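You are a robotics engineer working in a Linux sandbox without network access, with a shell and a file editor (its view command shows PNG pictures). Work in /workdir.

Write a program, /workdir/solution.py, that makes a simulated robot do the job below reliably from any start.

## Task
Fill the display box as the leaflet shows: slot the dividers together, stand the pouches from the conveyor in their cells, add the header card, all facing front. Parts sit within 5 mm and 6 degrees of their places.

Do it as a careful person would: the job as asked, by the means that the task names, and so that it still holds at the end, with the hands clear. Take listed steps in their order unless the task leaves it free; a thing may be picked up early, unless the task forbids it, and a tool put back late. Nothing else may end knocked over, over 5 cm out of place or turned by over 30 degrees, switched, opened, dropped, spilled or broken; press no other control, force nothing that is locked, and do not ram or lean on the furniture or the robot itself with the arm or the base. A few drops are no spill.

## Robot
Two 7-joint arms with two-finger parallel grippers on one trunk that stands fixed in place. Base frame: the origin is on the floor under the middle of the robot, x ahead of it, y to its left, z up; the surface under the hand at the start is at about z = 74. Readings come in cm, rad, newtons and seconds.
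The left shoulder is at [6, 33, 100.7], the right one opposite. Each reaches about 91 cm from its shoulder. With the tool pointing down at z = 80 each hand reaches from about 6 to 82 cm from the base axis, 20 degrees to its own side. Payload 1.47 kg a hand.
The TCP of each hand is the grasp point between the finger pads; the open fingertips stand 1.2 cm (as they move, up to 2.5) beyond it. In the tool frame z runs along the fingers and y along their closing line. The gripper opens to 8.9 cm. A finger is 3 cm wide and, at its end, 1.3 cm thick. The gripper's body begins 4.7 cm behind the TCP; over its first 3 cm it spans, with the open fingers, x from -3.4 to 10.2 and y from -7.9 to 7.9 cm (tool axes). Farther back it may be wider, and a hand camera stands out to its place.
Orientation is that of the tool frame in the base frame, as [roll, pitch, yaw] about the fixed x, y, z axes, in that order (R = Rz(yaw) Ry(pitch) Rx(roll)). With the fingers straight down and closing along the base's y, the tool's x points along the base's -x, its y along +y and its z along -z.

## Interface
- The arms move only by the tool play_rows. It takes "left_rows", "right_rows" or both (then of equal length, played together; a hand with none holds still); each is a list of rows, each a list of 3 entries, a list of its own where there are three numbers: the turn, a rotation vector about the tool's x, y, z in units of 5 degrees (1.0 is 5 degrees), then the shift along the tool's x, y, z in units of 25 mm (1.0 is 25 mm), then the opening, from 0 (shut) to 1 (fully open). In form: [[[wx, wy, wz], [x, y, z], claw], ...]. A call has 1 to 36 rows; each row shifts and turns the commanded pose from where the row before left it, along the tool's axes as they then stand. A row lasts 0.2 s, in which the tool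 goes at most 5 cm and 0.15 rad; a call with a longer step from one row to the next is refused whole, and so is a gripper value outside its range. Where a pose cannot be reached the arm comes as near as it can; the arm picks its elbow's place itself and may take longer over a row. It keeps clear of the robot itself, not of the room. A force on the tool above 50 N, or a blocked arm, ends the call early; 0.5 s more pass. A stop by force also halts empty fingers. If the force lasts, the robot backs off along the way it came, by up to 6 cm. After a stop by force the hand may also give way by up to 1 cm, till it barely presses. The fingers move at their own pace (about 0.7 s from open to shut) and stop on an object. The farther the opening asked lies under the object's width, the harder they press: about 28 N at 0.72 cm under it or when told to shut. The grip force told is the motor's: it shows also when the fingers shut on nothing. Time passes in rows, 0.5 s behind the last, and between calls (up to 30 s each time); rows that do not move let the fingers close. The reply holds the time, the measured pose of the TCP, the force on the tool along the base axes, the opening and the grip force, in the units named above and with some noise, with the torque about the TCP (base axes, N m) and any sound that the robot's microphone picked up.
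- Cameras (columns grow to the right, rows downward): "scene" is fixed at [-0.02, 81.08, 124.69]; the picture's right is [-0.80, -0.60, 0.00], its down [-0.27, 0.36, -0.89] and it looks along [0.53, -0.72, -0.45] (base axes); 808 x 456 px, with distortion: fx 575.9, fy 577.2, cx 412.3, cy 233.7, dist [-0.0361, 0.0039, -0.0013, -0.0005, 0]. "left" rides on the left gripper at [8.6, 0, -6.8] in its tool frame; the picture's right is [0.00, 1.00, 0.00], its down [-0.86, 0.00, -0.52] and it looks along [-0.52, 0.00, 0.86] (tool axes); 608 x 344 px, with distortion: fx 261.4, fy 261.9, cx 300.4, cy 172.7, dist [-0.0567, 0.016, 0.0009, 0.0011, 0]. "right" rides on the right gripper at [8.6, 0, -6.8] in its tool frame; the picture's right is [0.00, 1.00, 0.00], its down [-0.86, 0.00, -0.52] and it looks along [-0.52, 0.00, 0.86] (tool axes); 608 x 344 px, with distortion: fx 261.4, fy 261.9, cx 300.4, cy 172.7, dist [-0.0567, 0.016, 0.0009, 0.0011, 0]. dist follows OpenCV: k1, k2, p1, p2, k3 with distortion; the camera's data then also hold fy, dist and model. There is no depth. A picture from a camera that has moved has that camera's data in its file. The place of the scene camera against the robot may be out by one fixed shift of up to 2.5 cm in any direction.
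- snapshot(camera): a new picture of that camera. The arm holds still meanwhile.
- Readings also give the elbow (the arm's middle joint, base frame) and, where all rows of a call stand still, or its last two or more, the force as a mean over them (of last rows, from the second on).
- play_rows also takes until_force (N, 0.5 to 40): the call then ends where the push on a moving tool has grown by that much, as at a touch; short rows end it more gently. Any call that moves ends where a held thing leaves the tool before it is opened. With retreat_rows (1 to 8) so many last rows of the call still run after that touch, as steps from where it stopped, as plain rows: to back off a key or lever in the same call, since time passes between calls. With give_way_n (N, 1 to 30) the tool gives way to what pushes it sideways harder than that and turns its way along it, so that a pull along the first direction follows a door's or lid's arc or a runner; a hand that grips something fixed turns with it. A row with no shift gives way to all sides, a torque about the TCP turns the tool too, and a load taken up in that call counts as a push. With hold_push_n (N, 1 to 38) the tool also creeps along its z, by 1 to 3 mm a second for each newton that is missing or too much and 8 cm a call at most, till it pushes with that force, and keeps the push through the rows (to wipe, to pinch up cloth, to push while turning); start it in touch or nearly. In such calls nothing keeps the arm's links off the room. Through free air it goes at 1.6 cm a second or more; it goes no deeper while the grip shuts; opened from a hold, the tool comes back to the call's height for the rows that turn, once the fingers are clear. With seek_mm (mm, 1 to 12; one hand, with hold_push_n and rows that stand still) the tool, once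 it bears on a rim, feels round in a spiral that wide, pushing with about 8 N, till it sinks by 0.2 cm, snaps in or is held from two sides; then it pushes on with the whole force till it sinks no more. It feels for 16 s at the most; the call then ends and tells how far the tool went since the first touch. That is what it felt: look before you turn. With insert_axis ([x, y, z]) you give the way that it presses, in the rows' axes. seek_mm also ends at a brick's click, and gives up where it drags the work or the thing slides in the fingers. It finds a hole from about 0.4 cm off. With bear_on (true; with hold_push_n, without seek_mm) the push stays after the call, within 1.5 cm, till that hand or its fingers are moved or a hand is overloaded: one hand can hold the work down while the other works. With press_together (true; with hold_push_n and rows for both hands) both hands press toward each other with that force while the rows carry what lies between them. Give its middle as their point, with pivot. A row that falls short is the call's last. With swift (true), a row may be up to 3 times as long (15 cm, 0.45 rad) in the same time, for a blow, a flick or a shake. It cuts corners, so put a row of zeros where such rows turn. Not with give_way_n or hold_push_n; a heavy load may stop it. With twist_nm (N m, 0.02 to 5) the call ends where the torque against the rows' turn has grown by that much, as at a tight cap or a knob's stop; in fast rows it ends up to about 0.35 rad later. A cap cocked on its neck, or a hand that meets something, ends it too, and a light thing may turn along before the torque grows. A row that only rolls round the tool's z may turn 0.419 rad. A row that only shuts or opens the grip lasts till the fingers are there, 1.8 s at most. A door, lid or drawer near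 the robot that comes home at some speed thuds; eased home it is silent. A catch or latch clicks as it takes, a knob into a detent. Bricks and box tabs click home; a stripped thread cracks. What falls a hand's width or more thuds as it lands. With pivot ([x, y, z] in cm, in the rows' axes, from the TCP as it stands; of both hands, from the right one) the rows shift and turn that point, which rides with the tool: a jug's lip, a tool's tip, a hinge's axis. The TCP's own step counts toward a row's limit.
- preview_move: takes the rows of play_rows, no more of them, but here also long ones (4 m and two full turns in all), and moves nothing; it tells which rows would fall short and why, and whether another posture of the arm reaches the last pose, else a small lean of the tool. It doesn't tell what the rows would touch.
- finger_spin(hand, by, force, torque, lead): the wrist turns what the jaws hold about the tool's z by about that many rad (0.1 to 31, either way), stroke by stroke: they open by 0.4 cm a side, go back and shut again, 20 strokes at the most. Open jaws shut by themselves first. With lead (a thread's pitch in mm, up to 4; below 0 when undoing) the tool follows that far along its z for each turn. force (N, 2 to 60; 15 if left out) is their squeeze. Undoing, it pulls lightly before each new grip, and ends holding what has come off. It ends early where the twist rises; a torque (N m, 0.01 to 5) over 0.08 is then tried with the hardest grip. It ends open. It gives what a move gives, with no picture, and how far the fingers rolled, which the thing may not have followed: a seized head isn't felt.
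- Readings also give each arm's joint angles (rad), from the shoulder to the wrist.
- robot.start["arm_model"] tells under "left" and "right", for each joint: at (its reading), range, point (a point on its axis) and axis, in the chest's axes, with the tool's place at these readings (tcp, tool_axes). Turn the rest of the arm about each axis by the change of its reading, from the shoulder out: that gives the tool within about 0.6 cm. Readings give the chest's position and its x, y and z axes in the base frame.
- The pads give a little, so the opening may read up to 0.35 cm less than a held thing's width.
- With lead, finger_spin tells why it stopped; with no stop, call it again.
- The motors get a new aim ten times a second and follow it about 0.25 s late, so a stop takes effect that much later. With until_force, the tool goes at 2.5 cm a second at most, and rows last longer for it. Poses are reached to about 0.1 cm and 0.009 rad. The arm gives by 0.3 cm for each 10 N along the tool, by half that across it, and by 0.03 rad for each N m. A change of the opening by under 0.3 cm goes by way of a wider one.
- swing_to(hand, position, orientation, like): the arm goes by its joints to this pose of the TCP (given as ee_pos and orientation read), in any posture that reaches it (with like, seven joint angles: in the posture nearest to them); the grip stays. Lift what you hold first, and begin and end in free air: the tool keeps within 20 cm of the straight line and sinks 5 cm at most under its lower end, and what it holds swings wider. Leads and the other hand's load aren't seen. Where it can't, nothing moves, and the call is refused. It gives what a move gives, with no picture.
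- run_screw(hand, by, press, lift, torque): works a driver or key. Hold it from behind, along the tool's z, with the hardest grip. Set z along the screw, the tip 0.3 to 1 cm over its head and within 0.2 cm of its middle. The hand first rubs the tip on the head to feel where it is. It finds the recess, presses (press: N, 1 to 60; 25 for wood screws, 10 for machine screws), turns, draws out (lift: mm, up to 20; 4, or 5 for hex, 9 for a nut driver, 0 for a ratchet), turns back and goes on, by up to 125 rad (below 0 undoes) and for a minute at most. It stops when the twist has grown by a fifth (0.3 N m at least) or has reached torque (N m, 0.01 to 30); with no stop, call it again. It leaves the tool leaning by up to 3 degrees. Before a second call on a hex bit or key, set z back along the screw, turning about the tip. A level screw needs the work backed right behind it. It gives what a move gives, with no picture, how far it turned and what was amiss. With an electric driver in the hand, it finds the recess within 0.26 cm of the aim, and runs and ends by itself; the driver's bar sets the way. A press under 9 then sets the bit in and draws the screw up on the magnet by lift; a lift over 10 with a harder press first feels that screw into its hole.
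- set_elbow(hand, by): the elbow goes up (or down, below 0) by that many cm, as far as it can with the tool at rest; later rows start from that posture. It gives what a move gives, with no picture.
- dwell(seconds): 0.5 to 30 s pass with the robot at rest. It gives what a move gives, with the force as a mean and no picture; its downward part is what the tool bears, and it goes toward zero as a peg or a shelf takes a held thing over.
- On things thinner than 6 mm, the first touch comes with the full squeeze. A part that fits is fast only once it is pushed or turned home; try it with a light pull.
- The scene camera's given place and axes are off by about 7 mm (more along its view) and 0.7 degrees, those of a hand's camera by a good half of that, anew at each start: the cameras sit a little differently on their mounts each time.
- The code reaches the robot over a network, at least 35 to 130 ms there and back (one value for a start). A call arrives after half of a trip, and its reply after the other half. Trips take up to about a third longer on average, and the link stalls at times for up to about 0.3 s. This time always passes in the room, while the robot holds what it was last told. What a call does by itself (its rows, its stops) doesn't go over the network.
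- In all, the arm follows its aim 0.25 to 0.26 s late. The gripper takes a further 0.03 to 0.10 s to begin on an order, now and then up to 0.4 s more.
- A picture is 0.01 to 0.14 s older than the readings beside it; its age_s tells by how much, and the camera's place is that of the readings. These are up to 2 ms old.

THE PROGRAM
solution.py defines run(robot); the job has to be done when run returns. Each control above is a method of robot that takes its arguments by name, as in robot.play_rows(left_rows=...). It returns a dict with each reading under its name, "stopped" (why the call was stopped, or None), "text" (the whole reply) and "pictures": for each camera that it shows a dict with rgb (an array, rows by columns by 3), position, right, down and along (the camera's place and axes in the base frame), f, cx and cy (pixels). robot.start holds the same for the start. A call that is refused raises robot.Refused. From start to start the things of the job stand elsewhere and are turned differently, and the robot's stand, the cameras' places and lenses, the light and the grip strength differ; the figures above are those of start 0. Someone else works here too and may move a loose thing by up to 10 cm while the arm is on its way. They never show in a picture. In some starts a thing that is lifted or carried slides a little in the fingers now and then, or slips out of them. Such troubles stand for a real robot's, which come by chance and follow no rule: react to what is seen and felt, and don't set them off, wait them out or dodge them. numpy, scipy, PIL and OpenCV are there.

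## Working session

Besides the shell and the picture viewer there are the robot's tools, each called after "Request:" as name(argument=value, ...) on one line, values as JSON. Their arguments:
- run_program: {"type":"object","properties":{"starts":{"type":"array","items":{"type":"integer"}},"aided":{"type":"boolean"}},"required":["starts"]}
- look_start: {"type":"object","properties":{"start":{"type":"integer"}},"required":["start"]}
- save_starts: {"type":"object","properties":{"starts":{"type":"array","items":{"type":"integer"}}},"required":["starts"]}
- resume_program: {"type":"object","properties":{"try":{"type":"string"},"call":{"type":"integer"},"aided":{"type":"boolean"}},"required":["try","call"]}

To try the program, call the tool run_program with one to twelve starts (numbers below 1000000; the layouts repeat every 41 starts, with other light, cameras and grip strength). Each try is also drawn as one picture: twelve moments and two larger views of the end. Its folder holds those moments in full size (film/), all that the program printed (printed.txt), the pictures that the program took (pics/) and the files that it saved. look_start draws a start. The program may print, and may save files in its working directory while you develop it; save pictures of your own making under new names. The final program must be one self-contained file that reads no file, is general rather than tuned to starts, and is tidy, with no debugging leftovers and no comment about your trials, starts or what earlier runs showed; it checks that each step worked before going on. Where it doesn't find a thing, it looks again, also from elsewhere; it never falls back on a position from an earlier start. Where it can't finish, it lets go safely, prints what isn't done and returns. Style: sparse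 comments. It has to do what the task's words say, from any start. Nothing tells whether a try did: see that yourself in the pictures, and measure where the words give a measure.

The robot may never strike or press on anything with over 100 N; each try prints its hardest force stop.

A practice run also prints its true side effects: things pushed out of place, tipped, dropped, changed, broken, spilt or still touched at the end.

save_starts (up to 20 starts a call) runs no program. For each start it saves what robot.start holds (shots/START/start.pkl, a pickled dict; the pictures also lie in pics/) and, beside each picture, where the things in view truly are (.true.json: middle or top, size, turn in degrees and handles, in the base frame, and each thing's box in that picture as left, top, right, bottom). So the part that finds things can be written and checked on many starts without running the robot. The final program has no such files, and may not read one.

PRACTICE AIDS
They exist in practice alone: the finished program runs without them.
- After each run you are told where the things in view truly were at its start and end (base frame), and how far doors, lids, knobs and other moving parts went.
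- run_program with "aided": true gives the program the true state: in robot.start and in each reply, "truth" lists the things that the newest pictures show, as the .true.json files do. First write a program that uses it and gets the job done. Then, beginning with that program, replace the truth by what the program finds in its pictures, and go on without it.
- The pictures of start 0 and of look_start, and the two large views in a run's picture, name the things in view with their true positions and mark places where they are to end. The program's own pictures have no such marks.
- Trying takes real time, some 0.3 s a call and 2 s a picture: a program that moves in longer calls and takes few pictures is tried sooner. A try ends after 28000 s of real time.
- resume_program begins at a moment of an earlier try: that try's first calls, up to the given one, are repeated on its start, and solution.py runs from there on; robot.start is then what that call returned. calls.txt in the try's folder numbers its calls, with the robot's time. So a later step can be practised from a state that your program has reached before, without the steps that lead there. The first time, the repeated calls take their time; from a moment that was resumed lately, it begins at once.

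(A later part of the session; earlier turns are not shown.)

```bash
cd /workdir; ls; wc -l src/*.py; cat build.sh; cat src/d_arm.py
```

```text
build.sh
dev
old
pics
runs
shots
solution.py
src
start0
summ.py
   143 src/a_shape.py
   172 src/b_things.py
   391 src/c_see.py
   152 src/d_arm.py
   222 src/e_plan.py
   348 src/f_job.py
   544 src/g_job.py
  1972 total
#!/bin/bash
# build.sh [extra files]: joins the sources into solution.py
cd /workdir; python3 - "$@" <<'P'
import glob,sys
s='\n\n'.join(open(f).read() for f in sorted(glob.glob('src/[a-z]_*.py')))
for f in sys.argv[1:]: s+=open(f).read()
open('solution.py','w').write(s); compile(s,'solution.py','exec')
P
# A pose is [x, y, z, yaw, tilt, lean]: fingers down, turned by yaw, tilted about the closing line, leant across it.
def attitude(poses):
    poses = np.asarray(poses, float)
    angles = np.stack([poses[..., -3], -poses[..., -1], 180 + poses[..., -2]], -1)
    return Rot.from_euler("ZXY", angles.reshape(-1, 3), degrees=True).as_matrix().reshape(angles.shape + (3,))


def raised(pose, height):
    return pose + [0, 0, height, 0, 0, 0]


def backed(pose, distance):
    return np.concatenate([pose[..., :3] - attitude(pose)[..., 2] * distance, pose[..., 3:]], -1)


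def between(a, b, step, spin):
    """Poses from a, not included, to b."""
    n = int(max(1, np.ceil(np.linalg.norm(b[:3] - a[:3]) / step), np.ceil(np.abs(b[3:] - a[3:]).sum() / spin)))
    return a + (b - a) * np.arange(1, n + 1)[:, None] / n


class Arm:
    def __init__(self, robot, name):
        self.robot, self.name, self.last = robot, name, robot.start
        self.side = 1 if name == "left" else -1
        self.opening, self.mount = FULL_OPEN, np.zeros(6)
        self.load, self.hold, self.held_width, self.release = None, None, 0, FULL_OPEN
        model = robot.start["arm_model"][name]
        shoulder, elbow, wrist = (np.array(model["point"][k]) for k in (0, 3, 5))
        hand, along = model["tcp"] - wrist, unit(np.array(model["tool_axes"][2]))
        self.shoulder = shoulder + robot.start["chest position"]
        self.upper, self.fore = np.linalg.norm(elbow - shoulder), np.linalg.norm(wrist - elbow)
        self.crank = np.arccos(abs(unit(wrist - elbow) @ model["axis"][4]))
        self.hand_length, self.hand_offset = hand @ along, np.linalg.norm(np.cross(hand, along))
        p, R = self.frame()
        self.camera = (robot.start["pictures"][name]["position"] - p) @ R
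        self.rest = np.array([36, self.side * 56, 110, 180 + self.side * 30, 0, 0], float)
        self.aim_here()

    def read(self, key):
        return np.array(self.last[f"{self.name}_{key}"], float)

    def roll(self):
        return self.side * np.degrees(self.read("joint angles")[6])

    def frame(self):
        return self.read("ee_pos"), Rot.from_euler("xyz", self.read("orientation")).as_matrix()

    def bearing(self, p):
        return np.degrees(np.arctan2(p[..., 1] - self.shoulder[1], p[..., 0] - self.shoulder[0]))

    def poses(self, p, R, near=None):
        """As poses, with the yaw that the wrist's range allows, or the one nearest to near."""
        yaw, tilt, lean = np.degrees([np.arctan2(-R[..., 0, 1], R[..., 1, 1]), np.arctan2(R[..., 2, 0], -R[..., 2, 2]),
                                      -np.arcsin(np.clip(R[..., 2, 1], -1, 1))])
        near = self.bearing(p) + 180 if near is None else near
        return np.concatenate([p, np.stack([near + wrap(yaw - near), tilt, lean], -1)], -1)

    def measured(self):
        return self.poses(*self.frame(), self.aim[3])

    def aim_here(self):
        self.aim = self.poses(*self.frame())
        self.aim[3] += 360 * np.round((self.roll() - self.posture(self.aim)[1]) / 360)

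    def posture(self, poses):
        """With the elbow up: the reach left over, the wrist's roll and its bend."""
        R = attitude(poses)
        x, z = R[..., 0], R[..., 2]
        forearm = base = poses[..., :3] - self.hand_length * z - self.shoulder
        for _ in range(3):
            out = unit(forearm - z * dot(forearm, z)[..., None])
            line = base - self.hand_offset * out
            span, line = np.linalg.norm(line, axis=-1, keepdims=True), unit(line)
            cosine = (span ** 2 + self.fore ** 2 - self.upper ** 2) / (2 * span * self.fore)
            dip = np.arccos(np.clip(cosine, -1, 1)) + self.crank
            forearm = np.cos(dip) * line - np.sin(dip) * unit(UP - line * line[..., 2:])
        roll = np.degrees(np.arctan2(dot(np.cross(x, out), z), dot(x, out)))
        level = poses[..., 3] - 180 - self.bearing(poses)
        bend = np.degrees(np.arccos(np.clip(dot(forearm, z), -1, 1)))
        return self.upper + self.fore - span[..., 0], level + wrap(roll - level), bend

    def strain(self, poses):
        """Below 0 where the arm can take the pose; below -3 where it does so with ease."""
        spare, roll, bend = self.posture(poses)
        ahead = np.minimum(poses[..., 0], backed(poses, self.hand_length)[..., 0] + 6)
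        return np.max([1.5 - spare, spare - 47.5, 22.5 - ahead, (np.abs(roll) - 160) / 6, (15 - bend) / 4, (bend - 150) / 6], axis=0)

    def effort(self, poses, rise=3):
        """How hard the arm finds it to work at these poses and to draw back or up from them; inf where it can't."""
        strain = self.strain(np.array([poses, backed(poses, 4), raised(poses, rise)]))
        down = -attitude(poses)[..., 2, 2]
        return np.where((strain.max(0) < 0) & (down > 0.25), 0.5 * np.maximum(strain + 3, 0).sum(0) + 2 * (1 - down), np.inf)

    def play(self, poses, **options):
        """One call. Steers by what was measured; false if it was stopped or fell short."""
        rows = []
        for a, b in zip([self.aim, *poses], poses):
            R = attitude(a)
            rows.append([(Rot.from_matrix(R.T @ attitude(b)).as_rotvec(degrees=True) / 5).tolist(),
                         ((b - a)[:3] @ R / 2.5).tolist(), self.opening / FULL_OPEN])
        self.last = self.robot.play_rows(**{f"{self.name}_rows": rows}, **options)
        off = self.measured() - poses[-1]
        off[3] = wrap(off[3])
        arrived = not self.last["stopped"] and np.abs(off[:3]).max() < 0.9 and np.abs(off[3:]).max() < 2.5
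        if arrived:
            self.aim = poses[-1] + 0.6 * off
        else:
            self.aim_here()
        return arrived

    def move(self, *goals, step=4.0, spin=8.0, **options):
        """Along straight legs, with still rows at each corner."""
        poses = [pose for a, b in zip([self.aim, *goals], goals) for pose in (*between(a, b, step, spin), b, b)][:-2]
        return all(self.play(poses[i:i + 36], **options) and not self.has_lost() for i in range(0, len(poses), 36))

    def settle(self, goal, within=0.08):
        for _ in range(3):
            off = np.abs(self.measured() - goal)
            if off[:3].max() < within and off[3:].max() < within * 4:
                break
            self.move(goal)

    def is_wound(self):
        """Whether the shoulder has drifted into a twisted posture that cramps the arm."""
        return abs(self.read("joint angles")[2]) > 1.2

    def unwind(self):
        like = np.radians([-self.side * self.bearing(self.aim), -17, 0, 115, 0, 86, self.side * self.posture(self.aim)[1]])
        with contextlib.suppress(self.robot.Refused):
            self.last = self.robot.swing_to(hand=self.name, position=self.read("ee_pos").tolist(),
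                                            orientation=self.read("orientation").tolist(), like=like.tolist())
        self.aim_here()

    def grip(self, opening):
        self.opening = opening
        self.play([self.aim])
        return float(self.read("width"))

    def is_pinching(self):
        return self.held_width < 0.8

    def has_lost(self):
        return self.load is not None and (self.read("width") < max(0.1, self.held_width - 1.5)
                                          or "left the tool" in str(self.last["stopped"]))

    def solid(self):
        p, R = self.frame()
        wrist, elbow = p - self.hand_length * R[:, 2], self.read("elbow")
        axes = np.linalg.svd([elbow - wrist])[2].T
        forearm = Blocks.spanning((-self.fore / 2 - 6, self.fore / 2 + 6, -7, 7, -7, 7)).placed((wrist + elbow) / 2, axes)
        return Blocks.joined([hand_blocks(float(self.read("width"))).placed(p, R), forearm])
```

```bash
cd /workdir; cat src/e_plan.py
```

```text
MARGIN = 1.3


def clearance(blocks, poses, obstacles):
    poses = np.reshape(poses, (-1, 6))
    return blocks.room(poses[:, :3], attitude(poses), obstacles)


class Router:
    """Free ways for the hand's blocks from start to end. toll(points) makes some places dearer."""

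    def __init__(self, arm, start, end, blocks, obstacles, toll=None):
        self.arm, self.ends, self.blocks, self.obstacles = arm, np.array([start, end]), blocks, obstacles
        self.room = clearance(blocks, self.ends, obstacles)
        self.strain = max(0, arm.strain(self.ends).max() + 0.3)
        self.toll = toll or (lambda points: np.ones(points.shape[:-1]))
        self.grace = 0

    def allows(self, poses, gaps):
        """Within the grace distance of an end that is itself tight, the way may be as tight."""
        away = np.linalg.norm(poses[..., None, :3] - self.ends[:, :3], axis=-1)
        needed = self.room - 0.1 + np.clip(0.3 - self.room, 0, 0.3 * away) + 0.2 * np.maximum(away - self.grace, 0)
        ok = gaps >= np.minimum(needed.min(-1), MARGIN)
        if ok.any():
            ok[ok] = self.arm.strain(poses[ok]) <= self.strain
        return ok

    def is_free(self, a, b):
        poses = between(a, b, 1.2, 5)
        return self.allows(poses, clearance(self.blocks, poses, self.obstacles)).all()

    def free_points(self, ticks, angles):
        points = lattice(ticks)
        gaps = self.blocks.placed(np.zeros(3), attitude(angles)).gap_field(self.obstacles, ticks)
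        return self.allows(np.concatenate([points, np.broadcast_to(angles, points.shape)], -1), gaps)

    def cheapest(self, spare):
        """Through a grid: at the first attitude, then turning on the spot, then at the last one."""
        low, high = self.ends[:, :3].min(0) - [spare + 4, spare, 0], self.ends[:, :3].max(0) + [spare / 2, spare, spare + 4]
        ticks = [np.union1d(np.arange(low[k] + 0.01, high[k], 1.7), self.ends[:, k]) for k in range(3)]
        points = lattice(ticks)
        free = np.array([self.free_points(ticks, end[3:]) for end in self.ends])
        nodes = np.full(free.shape, -1)
        nodes[free] = np.arange(free.sum())
        poses = np.concatenate([np.c_[points[f], np.tile(end[3:], (f.sum(), 1))] for f, end in zip(free, self.ends)])
        turning = free[:, ::2, ::2, ::2].all(0)
        for pose in between(np.r_[0, 0, 0, self.ends[0, 3:]], np.r_[0, 0, 0, self.ends[1, 3:]], 1, 15)[:-1]:
            turning &= self.free_points([t[::2] for t in ticks], pose[3:])
        links = [nodes[:, ::2, ::2, ::2][:, turning]]
        for step in list(itertools.product((-1, 0, 1), repeat=3))[:13]:
            pair = np.array([nodes[(..., *(slice(max(s * d, 0), min(s * d, 0) or None) for d in step))] for s in (1, -1)])
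            links.append(pair[:, (pair >= 0).all(0)])
        a, b = np.concatenate(links, 1)
        costs = np.linalg.norm(poses[a, :3] - poses[b, :3], axis=1) * self.toll(poses[:, :3])[a] + 1e-3
        first, node = (nodes[(e, *(np.searchsorted(ticks[k], self.ends[e, k]) for k in range(3)))] for e in (0, 1))
        before = dijkstra(coo_matrix((costs, (a, b)), (len(poses),) * 2), False, first, return_predecessors=True)[1]
        path = []
        while node >= 0:
            path.insert(0, node)
            node = before[node]
        return poses[path] if path[:1] == [first] else None

    def price(self, poses):
        return np.linalg.norm(np.diff(poses[:, :3], axis=0), axis=1) @ self.toll(poses[1:, :3])

    def plain(self, via=None):
        """Straight or level. With via, level to that point, and turning only from there on."""
        start, end = self.ends
        up, over = (raised(pose, max(start[2], end[2]) + 0.8 - pose[2]) for pose in self.ends)
        ways = [[end], [up, over, end]] if via is None else [[up, np.r_[via[:2], up[2:]], over, end]]
        for self.grace, way in itertools.product((2.5, 9), ways):
            if all(map(self.is_free, [start, *way], way)):
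                return way
        return None

    def corners(self, thrifty=False):
        """The way as a few straight legs, or None. A thrifty way minds the toll even where a plain one is free."""
        return self.winding() or self.plain() if thrifty else self.plain() or self.winding()

    def winding(self):
        for self.grace, spare in ((2.5, 9), (9, 9), (9, 22)):
            path = self.cheapest(spare)
            if path is not None:
                break
        else:
            return None
        corners, i = [], 0
        while i < len(path) - 1:
            i = next((j for j in range(len(path) - 1, i + 1, -1)
                      if self.price(np.vstack([path[i], between(path[i], path[j], 1.7, 360)])) < 1.1 * self.price(path[i:j + 1]) + 1
                      and self.is_free(path[i], path[j])), i + 1)
            corners.append(path[i])
        return corners


def viewpoints(arm, partner, thing, distances, obstacles, screens, unlike, rng):
    """Poses from which the arm's camera shows the thing well, and not as the pictures in unlike do: (merit, pose)."""
    n = 700
    R = attitude(np.c_[rng.uniform(0, 360, n), rng.uniform(-28, 30, n), np.zeros(n)])
    sight = unit(np.c_[np.full(n, -0.35), rng.uniform(-0.7, 0.7, n), np.ones(n)]) * rng.uniform(*distances, (n, 1))
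    poses = arm.poses(thing.p - (R @ (arm.camera + sight)[..., None])[..., 0], R)
    poses = poses[(arm.strain(poses) < -0.5) & (arm.posture(poses)[0] < 40)]
    if len(poses):
        poses = poses[clearance(hand_blocks(FULL_OPEN), poses, obstacles) > MARGIN + 0.3]
    if not len(poses):
        return []
    R = attitude(poses)
    eyes = poses[:, :3] + R @ arm.camera
    k = rng.permutation(len(thing.point))[:48]
    rays = thing.world(thing.point[k]) - eyes[:, None]
    distance, rays = np.linalg.norm(rays, axis=2), unit(rays)
    q = rays @ R
    framed = (q[..., 0] < -0.02 * q[..., 2]) & (q[..., 0] > -0.78 * q[..., 2]) & (np.abs(q[..., 1]) < q[..., 2] - 0.4 * q[..., 0])
    shown = framed & (screens.hit(eyes[:, None], rays) > distance - 0.9)
    size = shown * thing.area[k] * np.maximum(-(rays * (thing.normal[k] @ thing.R.T)).sum(2), 0) / distance
    merit = np.log(size.sum(1) + 1e-3) + 4 * framed.mean(1) - 0.15 * np.maximum(arm.strain(poses) + 3, 0)
    merit -= 0.01 * np.linalg.norm(poses[:, :3] - arm.aim[:3], axis=1) + 0.002 * np.abs(poses[:, 3:] - arm.aim[3:]).sum(1)
    wrists = backed(poses, arm.hand_length)[:, 1] - backed(partner.aim, partner.hand_length)[1]
    merit -= 0.2 * np.maximum(12 - arm.side * wrists, 0) * bool(partner.load)
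    for picture in unlike:
        merit -= 2 * np.exp(-(1 - unit(eyes - thing.p) @ unit(picture.frame()[0] - thing.p)) / 0.15)
    return [(merit[k], poses[k]) for k in np.argsort(-merit)[:5]]


class Grasps:
    """Ways to grip a part, from rows of (the tool's pose in the part's frame as it comes, the same once it holds, cost).

    width: what the fingers then hold. openings: those to come with. plunge: how much deeper to go, till the fingertips touch.
    """

    def __init__(self, rows, width, openings, plunge=0.0):
        self.p, self.R, self.held_p, self.held_R, self.cost = map(np.array, zip(*((*a, *b, cost) for a, b, cost in rows)))
        self.width, self.openings, self.plunge = width, openings, plunge

    def __getitem__(self, k):
        some = copy.copy(self)
        some.p, some.R, some.held_p, some.held_R, some.cost = (a[k] for a in (self.p, self.R, self.held_p, self.held_R, self.cost))
        return some

    def frames(self, p, R):
        return p + (R @ self.p[..., None])[..., 0], R @ self.R

    def poses(self, arm, p, R):
        return arm.poses(*self.frames(p, R))

    def opening(self, p, R, obstacles, margin=0.2):
        """For each, the widest opening with which the hand can come to the part there; 0 if there is none."""
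        p, R = self.frames(p, R)
        widest = np.zeros(len(p))
        left = np.flatnonzero(hand_blocks(self.width).room(p, R, obstacles) > margin - 0.18)
        for width in sorted(self.openings, reverse=True):
            k = left[widest[left] == 0]
            for back in (0, 2, 4):
                k = k[hand_blocks(width).room(p[k] - back * R[k, :, 2], R[k], obstacles) > margin]
            widest[k] = width
        return widest


def pinch(point, inward, tilt, yaw, depth, skew=0):
    """The tool's pose with its fingers on both faces, that deep over the edge at point, as it comes and once it holds.

    inward is an angle from down. Fingers that come askew to the faces swing the part into line as they lift it.
    """
    edge = turn("x", inward)
    half = (depth - np.sin(np.radians(abs(tilt)))) / 2
    frames = [edge @ turn("y", angle) @ attitude([yaw, tilt, 0]) for angle in (skew, 0)]
    return [(point - edge @ UP * half + R[:, 2] * (half / np.cos(np.radians(tilt)) - finger_tip(0)), R) for R in frames]


@functools.lru_cache(None)
def top_pinches(kind):
    """The grasps with which a part goes into its place."""
    pouch, half = kind == "pouch", make_part(kind).half
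    sides = (0, -1.7, 1.7) if pouch else np.arange(-2, 3) * ROW_PITCH
    rows = [(*pinch(np.array([0, y, half[2]]), 0, tilt, yaw, depth), 0.05 * abs(tilt) + 2 * bool(y) + 0.1 * abs(y) + 3 - depth)
            for y, tilt, yaw, depth in itertools.product(sides, range(-35, 36, 5), (90, 270), (1.55,) if pouch else (3.2, 1.9))
            if abs(y) < half[1] - 1.5]
    return Grasps(rows, 0.3, (3.5, 2.2) if pouch else (2.0, 1.4))


def edge_pinches(thing, skew, depths, openings):
    """The fingers on both faces: anywhere round a card's edge, or on a pouch's seal."""
    _, y, z = thing.half
    if thing.kind == "pouch":
        spots = [((0, s * y, z + 0.1), -90 * s) for s in (-1, 1)] + [((0, s * (y - 0.6), z), 0) for s in (-1, 1)]
    else:
        spots = [((0, u, s * z), 90 - 90 * s) for s in (-1, 1) for u in np.linspace(0.8 - y, y - 0.8, int(1.6 * y))]
        spots += [((0, s * y, v), -90 * s) for s in (-1, 1) for v in np.linspace(0.8 - z, z - 0.8, int(z))]
    tilts = range(-30, 31, 15) if skew else range(-60, 61, 15)
    rows = [(*pinch(np.array(point), inward, tilt, yaw, depth, angle), 0.03 * abs(tilt) + 0.1 * np.linalg.norm(point) + 3 - depth + skew / 15)
            for (point, inward), tilt, yaw, depth, angle in itertools.product(spots, tilts, (90, 270), depths, {skew, -skew})]
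    return Grasps(rows, 0.3, openings)


def clamps(width, closing, spots, depths, openings, plunge=0.0):
    """The fingers on two opposite sides of a part that is that wide along its closing axis, from all round."""
    base = {"x": turn("z", 90), "y": EYE3, "z": turn("x", 90)}[closing]
    rows = []
    for spot, depth, flip, angle in itertools.product(spots, depths, (0, 180), range(0, 360, 15)):
        R = base @ turn("y", angle) @ turn("z", flip)
        pose = spot + R[:, 2] * (depth - finger_tip(width)), R
        if not plunge or abs(R[0, 2]) > (0.99 if depth < 0.5 else 0.7):
            rows.append((pose, pose, 3 - depth + 0.1 * np.linalg.norm(spot)))
    return Grasps(rows, width, openings, plunge)


@functools.lru_cache(None)
def rescue_grasps(kind):
    """Sets of grasps for a part that has fallen."""
    thing = make_part(kind)
    if kind == "pouch":
        sets = [edge_pinches(thing, 0, (1.7,), (3.5, 2.2, 1.4)), edge_pinches(thing, 25, (1.7,), (3.5, 2.4)),
                edge_pinches(thing, 45, (1.9, 1.2), (3.5, 2.6)),
                clamps(4.7, "y", [z * UP for z in (-3, -1, 1)], (0.5, 0.9, 1.8), (FULL_OPEN, 7.8)),
                clamps(3.2, "x", [-3.2 * UP], (0.4, 1.5), (5.5, 4.4))]
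    else:
        sets = [edge_pinches(thing, 0, (3, 1.7, 0.55), (3.5, 2.2, 1.4)), edge_pinches(thing, 17, (2,), (3.5, 2.0)),
                edge_pinches(thing, 32, (2,), (3.5, 2.5)), edge_pinches(thing, 47, (2.4,), (4.2, 3.3))]
    if "divider" in kind:
        spots = [y * EYE3[1] for y in np.linspace(1 - thing.half[1], thing.half[1] - 1, 11)]
        sets.append(clamps(2 * thing.half[2], "z", spots, (-0.35, 0.3, 1.2), (6.8, 6.2), 0.8))
    return [grasps[wrist_blocks(grasps.width).room(grasps.p, grasps.R, thing.blocks) > 0.3] for grasps in sets]
```

```bash
cd /workdir; cat src/f_job.py
```

```text
class Stuck(Exception):
    """The job can't go on."""


CALIBRATION_POSES = [(0, -3, 18, 90, 0), (0, 8, 21, 90, 5), (-2, 0, 23, 180, 22), (0, -8, 21, 270, 5), (0, 3, 18, 270, 0)]


class Workplace:
    """What stands where, and the arms that go and look."""

    def __init__(self, robot):
        self.robot, self.rng = robot, np.random.default_rng(0)
        self.arms = [Arm(robot, "left"), Arm(robot, "right")]
        self.arm = None
        self.box, self.fixtures = make_box(), make_fixtures()
        self.bench, _, self.panel = self.fixtures
        self.cards = [make_divider(kind) for kind in ("long divider", "short divider") for _ in range(2)] + [make_header()]
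        self.pouches = [make_pouch(flavour) for flavour in FLAVOURS for _ in range(3)]
        self.unsurveyed = Blocks.spanning((10.5, 25.5, -62, 52, 0, 17), (4, 8, 17, 44, 0, 19), (-7, 7, 17, 44, 0, 6.5),
                                          (-5, 5, -35, -19, 0, 6.5))
        self.strayed, self.grips = [], 0

    def others(self, thing=None):
        return [t for t in (self.box, *self.fixtures, *self.cards, *self.pouches) if t is not thing and t.p is not None]

    def partner(self, arm):
        return self.arms[arm is self.arms[0]]

    def holder(self):
        return next((arm for arm in self.arms if arm.load), None)

    def surroundings(self, thing, hands=()):
        """All but the thing, with those of these hands that hold something."""
        return Blocks.joined([t.solid() for t in self.others(thing)] + [arm.solid() for arm in hands if arm.load])

    def obstacles(self, arm, but=None):
        sets = [self.surroundings(but), self.partner(arm).solid()]
        if self.box.p is not None:
            sets.append(self.unsurveyed.placed(self.bench.p, self.bench.R))
        return Blocks.joined(sets)

    def picture_of(self, arm, shot):
        fingers = finger_blocks(float(arm.read("width"))).placed(*arm.frame())
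        return Picture(shot, arm.mount, Blocks.joined([fingers, self.partner(arm).solid()]))

    def snap(self, arm, subject=None):
        """A new picture; other pouches that it doesn't show where they should be are noted."""
        picture = self.picture_of(arm, self.robot.snapshot(camera=arm.name)["pictures"][arm.name])
        for pouch in self.pouches:
            if pouch.p is not None and pouch not in (subject, *(a.load for a in self.arms)) and pouch not in self.strayed:
                due, share = agreement(pouch, [picture], self.others(pouch))
                if due > 500 and share < 0.3:
                    self.strayed.append(pouch)
        return picture

    def travel(self, arm, goal):
        """Takes the empty hand to the goal."""
        def go(to):
            blocks = Blocks.joined([hand_blocks(arm.opening), finger_blocks(float(arm.read("width")))])
            corners = Router(arm, arm.aim, to, blocks, self.obstacles(arm)).corners()
            return corners and arm.move(*corners)

        for _ in range(3):
            if arm.is_wound():
                if go(arm.rest):
                    arm.unwind()
            elif abs(arm.roll() - arm.posture(arm.aim)[1]) > 14 and clearance(hand_blocks(arm.opening), arm.aim, self.obstacles(arm)) > 1:
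                arm.last = self.robot.set_elbow(hand=arm.name, by=30 if arm.read("elbow")[2] > arm.shoulder[2] - 10 else 50)
            arrived = go(goal)
            if arrived or arrived is None:
                return bool(arrived)
        return False

    def park(self, arm):
        if np.linalg.norm(arm.aim[:3] - arm.rest[:3]) > 3 and not self.travel(arm, arm.rest):
            raise Stuck(f"the {arm.name} arm can't get out of the way")

    def use(self, arm):
        self.arm = arm
        if self.partner(arm).load is None:
            self.park(self.partner(arm))

    def let_go(self, arm):
        arm.load = None
        arm.grip(arm.release)
        arm.move(backed(arm.aim, 4.5), step=1.5)

    def look(self, thing, unlike=(), distances=None, arms=None):
        """Goes where the thing shows well and takes a picture. Gives a list with that picture, if any."""
        distances = distances or (19, 17 + 1.5 * thing.radius)
        screens = self.surroundings(thing, self.arms)
        options = []
        for arm in arms or [arm for arm in self.arms if not arm.load]:
            obstacles = Blocks.joined([screens, thing.solid(), self.unsurveyed.placed(self.bench.p, self.bench.R)])
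            options += [(merit - 0.5 * (arm is not self.arm), pose, arm)
                        for merit, pose in viewpoints(arm, self.partner(arm), thing, distances, obstacles, screens, unlike, self.rng)]
        for _, pose, arm in sorted(options, key=lambda option: -option[0]):
            self.use(arm)
            arm.opening = FULL_OPEN
            if self.travel(arm, pose):
                return [self.snap(arm, thing)]
        return []

    def find_box(self):
        pictures = [self.picture_of(arm, self.robot.start["pictures"][arm.name]) for arm in self.arms]
        lookouts = [(arm, [x, arm.side * y, 114, 180, 30, 0]) for x, y in ((38, 22), (50, 35)) for arm in self.arms]
        while True:
            evidence, n = Evidence(self.box, pictures, []), 3000
            guesses = evidence.colour_guesses(turn("z", self.rng.uniform(-40, 40, n)), np.full(n, TABLE), self.rng)
            found = evidence.search(guesses, lambda p: np.hypot(p[:, 0] - 45, p[:, 1]) < 45, [1.5, 1.5, 0, 0, 0, 8], self.rng, [8])
            if found:
                _, self.box.p, self.box.R = found[0]
                due, share = np.transpose([agreement(self.box, [picture], []) for picture in pictures])
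                if due @ (share > 0.9) > max(6000, 0.45 * due.sum()):
                    return self.fit_box(pictures, [2, 2, 0.003, 0.003, 0.003, 5])
            self.box.p = None
            if not lookouts:
                raise Stuck("the box is not in sight")
            arm, pose = lookouts.pop(0)
            self.travel(arm, np.array(pose, float))
            pictures.append(self.snap(arm))

    def fit_box(self, pictures, slack, least=0, **options):
        """Fits the box, unless less than the least share of edges then agrees. Gives that share.

        What is in the box goes along, and during the survey so does the bench.
        """
        parts, before = [t for t in self.others(self.box) if t not in self.fixtures], (self.box.p, self.box.R)
        inside = [(t, self.box.local(t.p), self.box.R.T @ t.R) for t in parts if t.done]
        share = refine(self.box, pictures, parts, slack, **options)
        if share < least:
            self.box.p, self.box.R = before
        for thing, p, R in inside:
            thing.p, thing.R = self.box.world(p), self.box.R @ R
        for fixture in [self.panel] if self.grips else self.fixtures:
            fixture.p, fixture.R = self.box.p, self.box.R
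        return share

    def track_box(self, arm):
        """The box has a little play between its stops."""
        self.fit_box([self.snap(arm)], [0.04, 0.04, 0.002, 0.002, 0.002, 0.1], 0.5, reaches=(3, 2.5))

    def remeasure_box(self):
        """A part that catches can lift the box out of its stops."""
        pictures = []
        for _ in range(4):
            pictures += self.look(self.box, pictures, (27, 40))
        if self.fit_box(pictures, [0.15, 0.15, 0.002, 0.002, 0.002, 0.3], 0.7, reaches=(4, 2.5)) < 0.7:
            self.fit_box(pictures, [1, 1, 0.3, 1.5, 1.5, 3], 0.75, reaches=(20, 14, 8, 4, 2.5))

    def calibrate(self, arm):
        """Pictures of the box from all round, which tell how this camera sits on its mount."""
        self.use(arm)
        arm.opening, pictures = FULL_OPEN, []
        for x, y, z, yaw, tilt in CALIBRATION_POSES[::arm.side]:
            pose = arm.poses(self.box.world(np.array([x, y, z])), self.box.R @ attitude([yaw, tilt, 0]))
            while arm.strain(pose) > -1.5 and pose[0] > 25:
                pose[:2] += unit(arm.shoulder[:2] - pose[:2])
            if self.travel(arm, pose):
                pictures.append(self.snap(arm))
        return pictures

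    def survey(self):
        """Finds the box, the cameras' corrections and every part."""
        self.find_box()
        stations = {self.arms[1]: [(18, -12), (18, -40), (0, -27)], self.arms[0]: [(18, 13), (18, 38), (-1, 30)]}
        boxed, pictures = [], []
        for arm in stations:
            boxed += self.calibrate(arm)
            share = self.fit_box(boxed, [1, 1, 0.003, 0.003, 0.003, 2], mounts=[a.mount for a in self.arms], reaches=(14, 8, 4, 2.5, 2.5))
            if share < 0.6:
                raise Stuck("the box can't be measured")
            pictures += self.scan(stations[arm], [], [arm])
        pictures += [boxed[k] for k in (1, 3, -4, -2)]
        for _ in range(3):
            for thing in self.cards[::-1][:1] + self.cards[:4] + self.pouches:
                if thing.p is None:
                    self.find_delivered(thing, pictures)
            missing = [t for t in self.cards + self.pouches if t.p is None]
            if not missing:
                self.unsurveyed = Blocks.spanning()
                return
            for arm in stations:
                pictures += self.scan(stations[arm], pictures, [arm])
        raise Stuck(f"a {missing[0].name} is not in sight")

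    def scan(self, spots, unlike, arms=None, kind="pouch"):
        """A wide picture of each spot (x, y in the bench's frame) that would frame a part of this kind."""
        probe, pictures = make_part(kind), []
        for x, y in spots:
            probe.p = self.bench.world(np.array([x, y, 5.5 + BELT_TOP * (x > 12)]))
            probe.R = turn("y", 60)
            pictures += self.look(probe, unlike, (30, 36), arms)
        return pictures

    def find_delivered(self, thing, pictures):
        """Finds a pouch that stands on the belt, or a card that stands in a rack."""
        def within(p):
            x, y = self.box.local(p)[:, :2].T
            return (np.abs(x - BELT_MIDDLE) < 7) & (np.abs(y) < 70) if pouch else (np.abs(x) < 11) & (np.abs(np.abs(y) - 35) < 17)

        pouch, n = thing.kind == "pouch", 2500
        R = self.box.R @ turn("z", self.rng.uniform(-180, 180, n) if pouch else self.rng.normal(0, 2, n))
        level = self.box.p[2] + (BELT_TOP if pouch else RACK_FLOOR)
        freedom = [1, 1, 0, 0, 0, 30] if pouch else [0.8, 1.5, 0, 0, 0, 2]
        evidence = Evidence(thing, pictures, self.others(thing))
        guesses = evidence.colour_guesses(R, np.full(n, level), self.rng)
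        for _, thing.p, thing.R in evidence.search(guesses, within, freedom, self.rng, [5])[:2]:
            if self.confirm(thing, pictures, thing.play):
                return
        thing.p = None

    def confirm(self, thing, pictures, slack):
        """Fits a pose that is about right, turns the part round if its print or slots say so, and tells whether all agrees."""
        others = self.others(thing)
        if self.blends_in(thing):
            p, R, scores = Evidence(thing, pictures, others).climb(
                np.tile(thing.p, (3, 1)), np.tile(thing.R, (3, 1, 1)), [0.3, 0.3, 0.3, 3, 3, 3], self.rng)
            thing.p, thing.R = p[scores.argmax()], R[scores.argmax()]
            return scores.max() > 30 + 10 * len(pictures)
        edges = refine(thing, pictures, others, slack)
        if thing.kind == "pouch":
            R, match = thing.R, likelihood(thing, pictures, others)
            thing.R = R @ turn("z", 180)
            if likelihood(thing, pictures, others) < match + 50:
                thing.R = R
        elif "divider" in thing.kind and slots_shown(thing, pictures) < -0.8:
            thing.R = thing.R @ turn("y", 180)
        due, share = agreement(thing, pictures, others)
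        return due > 150 and share > 0.62 and edges > 0.4

    def has_stayed(self, thing, picture):
        """Whether a picture from straight above the part still shows it where it was."""
        others = self.others(thing)
        due, share = agreement(thing, [picture], others)
        if self.in_box(thing) or not self.is_standing(thing):
            return due < 300 or share > 0.4
        shifts = lattice([np.linspace(-3, 3, 9)] * 2 + [[0]]).reshape(-1, 3)
        scores = Evidence(thing, [picture], others).score(thing.p + shifts, np.tile(thing.R, (len(shifts), 1, 1)))
        return due < 300 or share > 0.3 and scores[np.linalg.norm(shifts, axis=1) < 1.2].max() > scores.max() - 1

    def locate(self, thing):
        """Looks closely at where the part should be, and searches if it isn't there. Gives the pictures."""
        before, pictures = (thing.p, thing.R), []
        if thing in self.strayed:
            self.strayed.remove(thing)
        if thing.fallen:
            return self.hunt(thing, pictures)
        for _ in range(2):
            pictures += self.look(thing, pictures)
        if self.is_standing(thing) and self.confirm(thing, pictures, thing.play):
            return pictures
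        thing.p, thing.R = before
        if self.pin_down(thing, pictures, before[1]):
            return pictures
        thing.p, thing.R = before
        return self.hunt(thing, pictures)

    def in_box(self, thing):
        return (np.abs(self.box.local(thing.p)[:2]) < [8, 13]).all()

    def blends_in(self, thing):
        """Whether the part is plain card with the box's card behind it."""
        return "divider" in thing.kind and self.in_box(thing) and self.box.local(thing.p)[2] < RIM + 4

    def level_under(self, thing):
        """The height of what an upright part would stand on there."""
        x, y, _ = self.bench.local(thing.p)
        racked = thing.kind != "pouch" and abs(x) < 7 and 20 < abs(y) < 38
        return FLOOR if self.in_box(thing) else BELT_TOP if abs(x - BELT_MIDDLE) < 6 else RACK_FLOOR if racked else 0

    def is_standing(self, thing):
        upright = thing.R[2, 2] > (0.9999 if thing.kind == "pouch" else 0.99)
        return upright and abs(thing.p[2] - thing.half[2] - TABLE - self.level_under(thing)) < 0.3 and not self.holder()

    def hunt(self, thing, pictures):
        """Searches for a part, lying or standing, in widening circles round its last known place."""
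        last, thing.fallen = (thing.p, thing.R), False
        x, y, z = self.bench.local(thing.p)
        rounds = [[(x, y)] * 2, [(x, y - 14), (x, y + 14), (x - 12, y), (x + 10, y)],
                  [(u, v) for u in (20, -2) for v in (-45, -15, 15, 45)]]
        for spots in rounds:
            thing.p = None
            self.unsurveyed = Blocks.spanning((x - 12, x + 12, y - 12, y + 12, 0, min(z + thing.half[2], 18)))
            for spot in spots:
                pictures = pictures + self.scan([spot], pictures[-2:], kind=thing.kind)
            self.unsurveyed = Blocks.spanning()
            for score, thing.p, thing.R in self.search(thing, pictures, last)[:2]:
                if score < 12:
                    break
                close = self.look(thing)
                close += self.look(thing, close)
                if thing.kind != "pouch":
                    guess = score, thing.p, thing.R
                    _, thing.p, thing.R = (self.search(thing, close + pictures[-3:], guess[1:]) + [guess])[0]
                if self.pin_down(thing, close + pictures[-3:], last[1]):
                    self.strayed = [t for t in self.strayed if t is not thing]
                    return close
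                pictures = pictures + close
        thing.p, thing.R = last
        raise Stuck(f"a {thing.name} is not in sight")

    def plausibility(self, thing, views):
        """Marks down poses in which a loose part would be sunk into the box or bench, or afloat."""
        walls, everything = Blocks.joined([self.box.solid(), self.bench.solid()]), self.surroundings(thing)

        def rate(p, R):
            sunk, afloat = -thing.core.room(p, R, walls), thing.blocks.room(p, R, everything) * (not self.holder())
            return -0.6 * thing.half[1:].prod() * views * np.maximum(np.maximum(sunk, afloat) - 0.4, 0)

        return rate

    def search(self, thing, pictures, last):
        def within(p):
            return ((self.bench.local(p) > [TABLE_EDGE, -65, -1]) & (self.bench.local(p) < [45, 65, 10 + thing.half[2]])).all(1)

        def prior(p, R):
            return plausible(p, R) - np.clip(4 * (np.linalg.norm((p - last[0])[:, :2], axis=1) - 5), 0, 40) * (thing.kind != "pouch")

        n, rng, plausible = 3000, self.rng, self.plausibility(thing, len(pictures))
        lying = turn("y", rng.choice([-1, 1], n) * (99 if thing.kind == "pouch" else 90))
        alike = last[1] @ spun(rng.normal(size=(n, 3)) * rng.uniform(0, 30, (n, 1)))
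        R = np.concatenate([turn("z", rng.uniform(0, 360, n)), turn("z", rng.uniform(0, 360, n)) @ lying,
                            Rot.random(2 * n, rng).as_matrix(), alike])
        levels = TABLE + rng.choice([0, 0, FLOOR, BELT_TOP, BELT_TOP, RACK_TOP], len(R))
        near = last[0] + rng.normal(size=(n, 3)) * rng.uniform(0, 3, (n, 1))
        sunk = np.c_[near[:, :2], levels[:n] - (alike[:, 2] @ thing.hull.T).min(1)]
        evidence = Evidence(thing, pictures, self.others(thing), prior)
        guesses = [(last[0][None], last[1][None]), (near, alike), (sunk, alike), *evidence.crease_guesses(rng),
                   *evidence.colour_guesses(rng.permutation(R), levels, rng)]
        return evidence.search(guesses, within, [1, 1, 1, 14, 14, 14], rng, [24, 4])

    def pin_down(self, thing, pictures, likely):
        """Settles which way round a roughly found part is and fits it; tells whether all agrees."""
        evidence = Evidence(thing, pictures, self.others(thing), self.plausibility(thing, len(pictures)))
        R = np.array([thing.R @ spun(180 * axis) for axis in (np.zeros(3), *EYE3)] * 2)
        p, R, scores = evidence.climb(np.tile(thing.p, (8, 1)), R, [0.9, 0.9, 0.9, 12, 12, 12], self.rng, rounds=20)
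        thing.p, thing.R = p[scores.argmax()], R[scores.argmax()]
        if "divider" in thing.kind and thing.R[:, 2] @ likely[:, 2] < -0.5:
            thing.R = thing.R @ turn("y", 180)
        if not self.confirm(thing, pictures, ANYHOW):
            return False
        standing = TABLE + self.level_under(thing) + thing.half[2]
        if thing.R[2, 2] > 0.996 and abs(thing.p[2] - standing) < 0.5 and not self.holder():
            thing.p[2], thing.R = standing, turn("z", np.degrees(np.arctan2(thing.R[1, 0], thing.R[0, 0])))
            return self.confirm(thing, pictures, thing.play)
        borne = self.holder() or thing.blocks.room(thing.p - 0.5 * UP, thing.R, self.surroundings(thing))[0] < 0.1
        return bool(borne) and thing.core.room(thing.p, thing.R, self.bench.solid())[0] > -0.8
```

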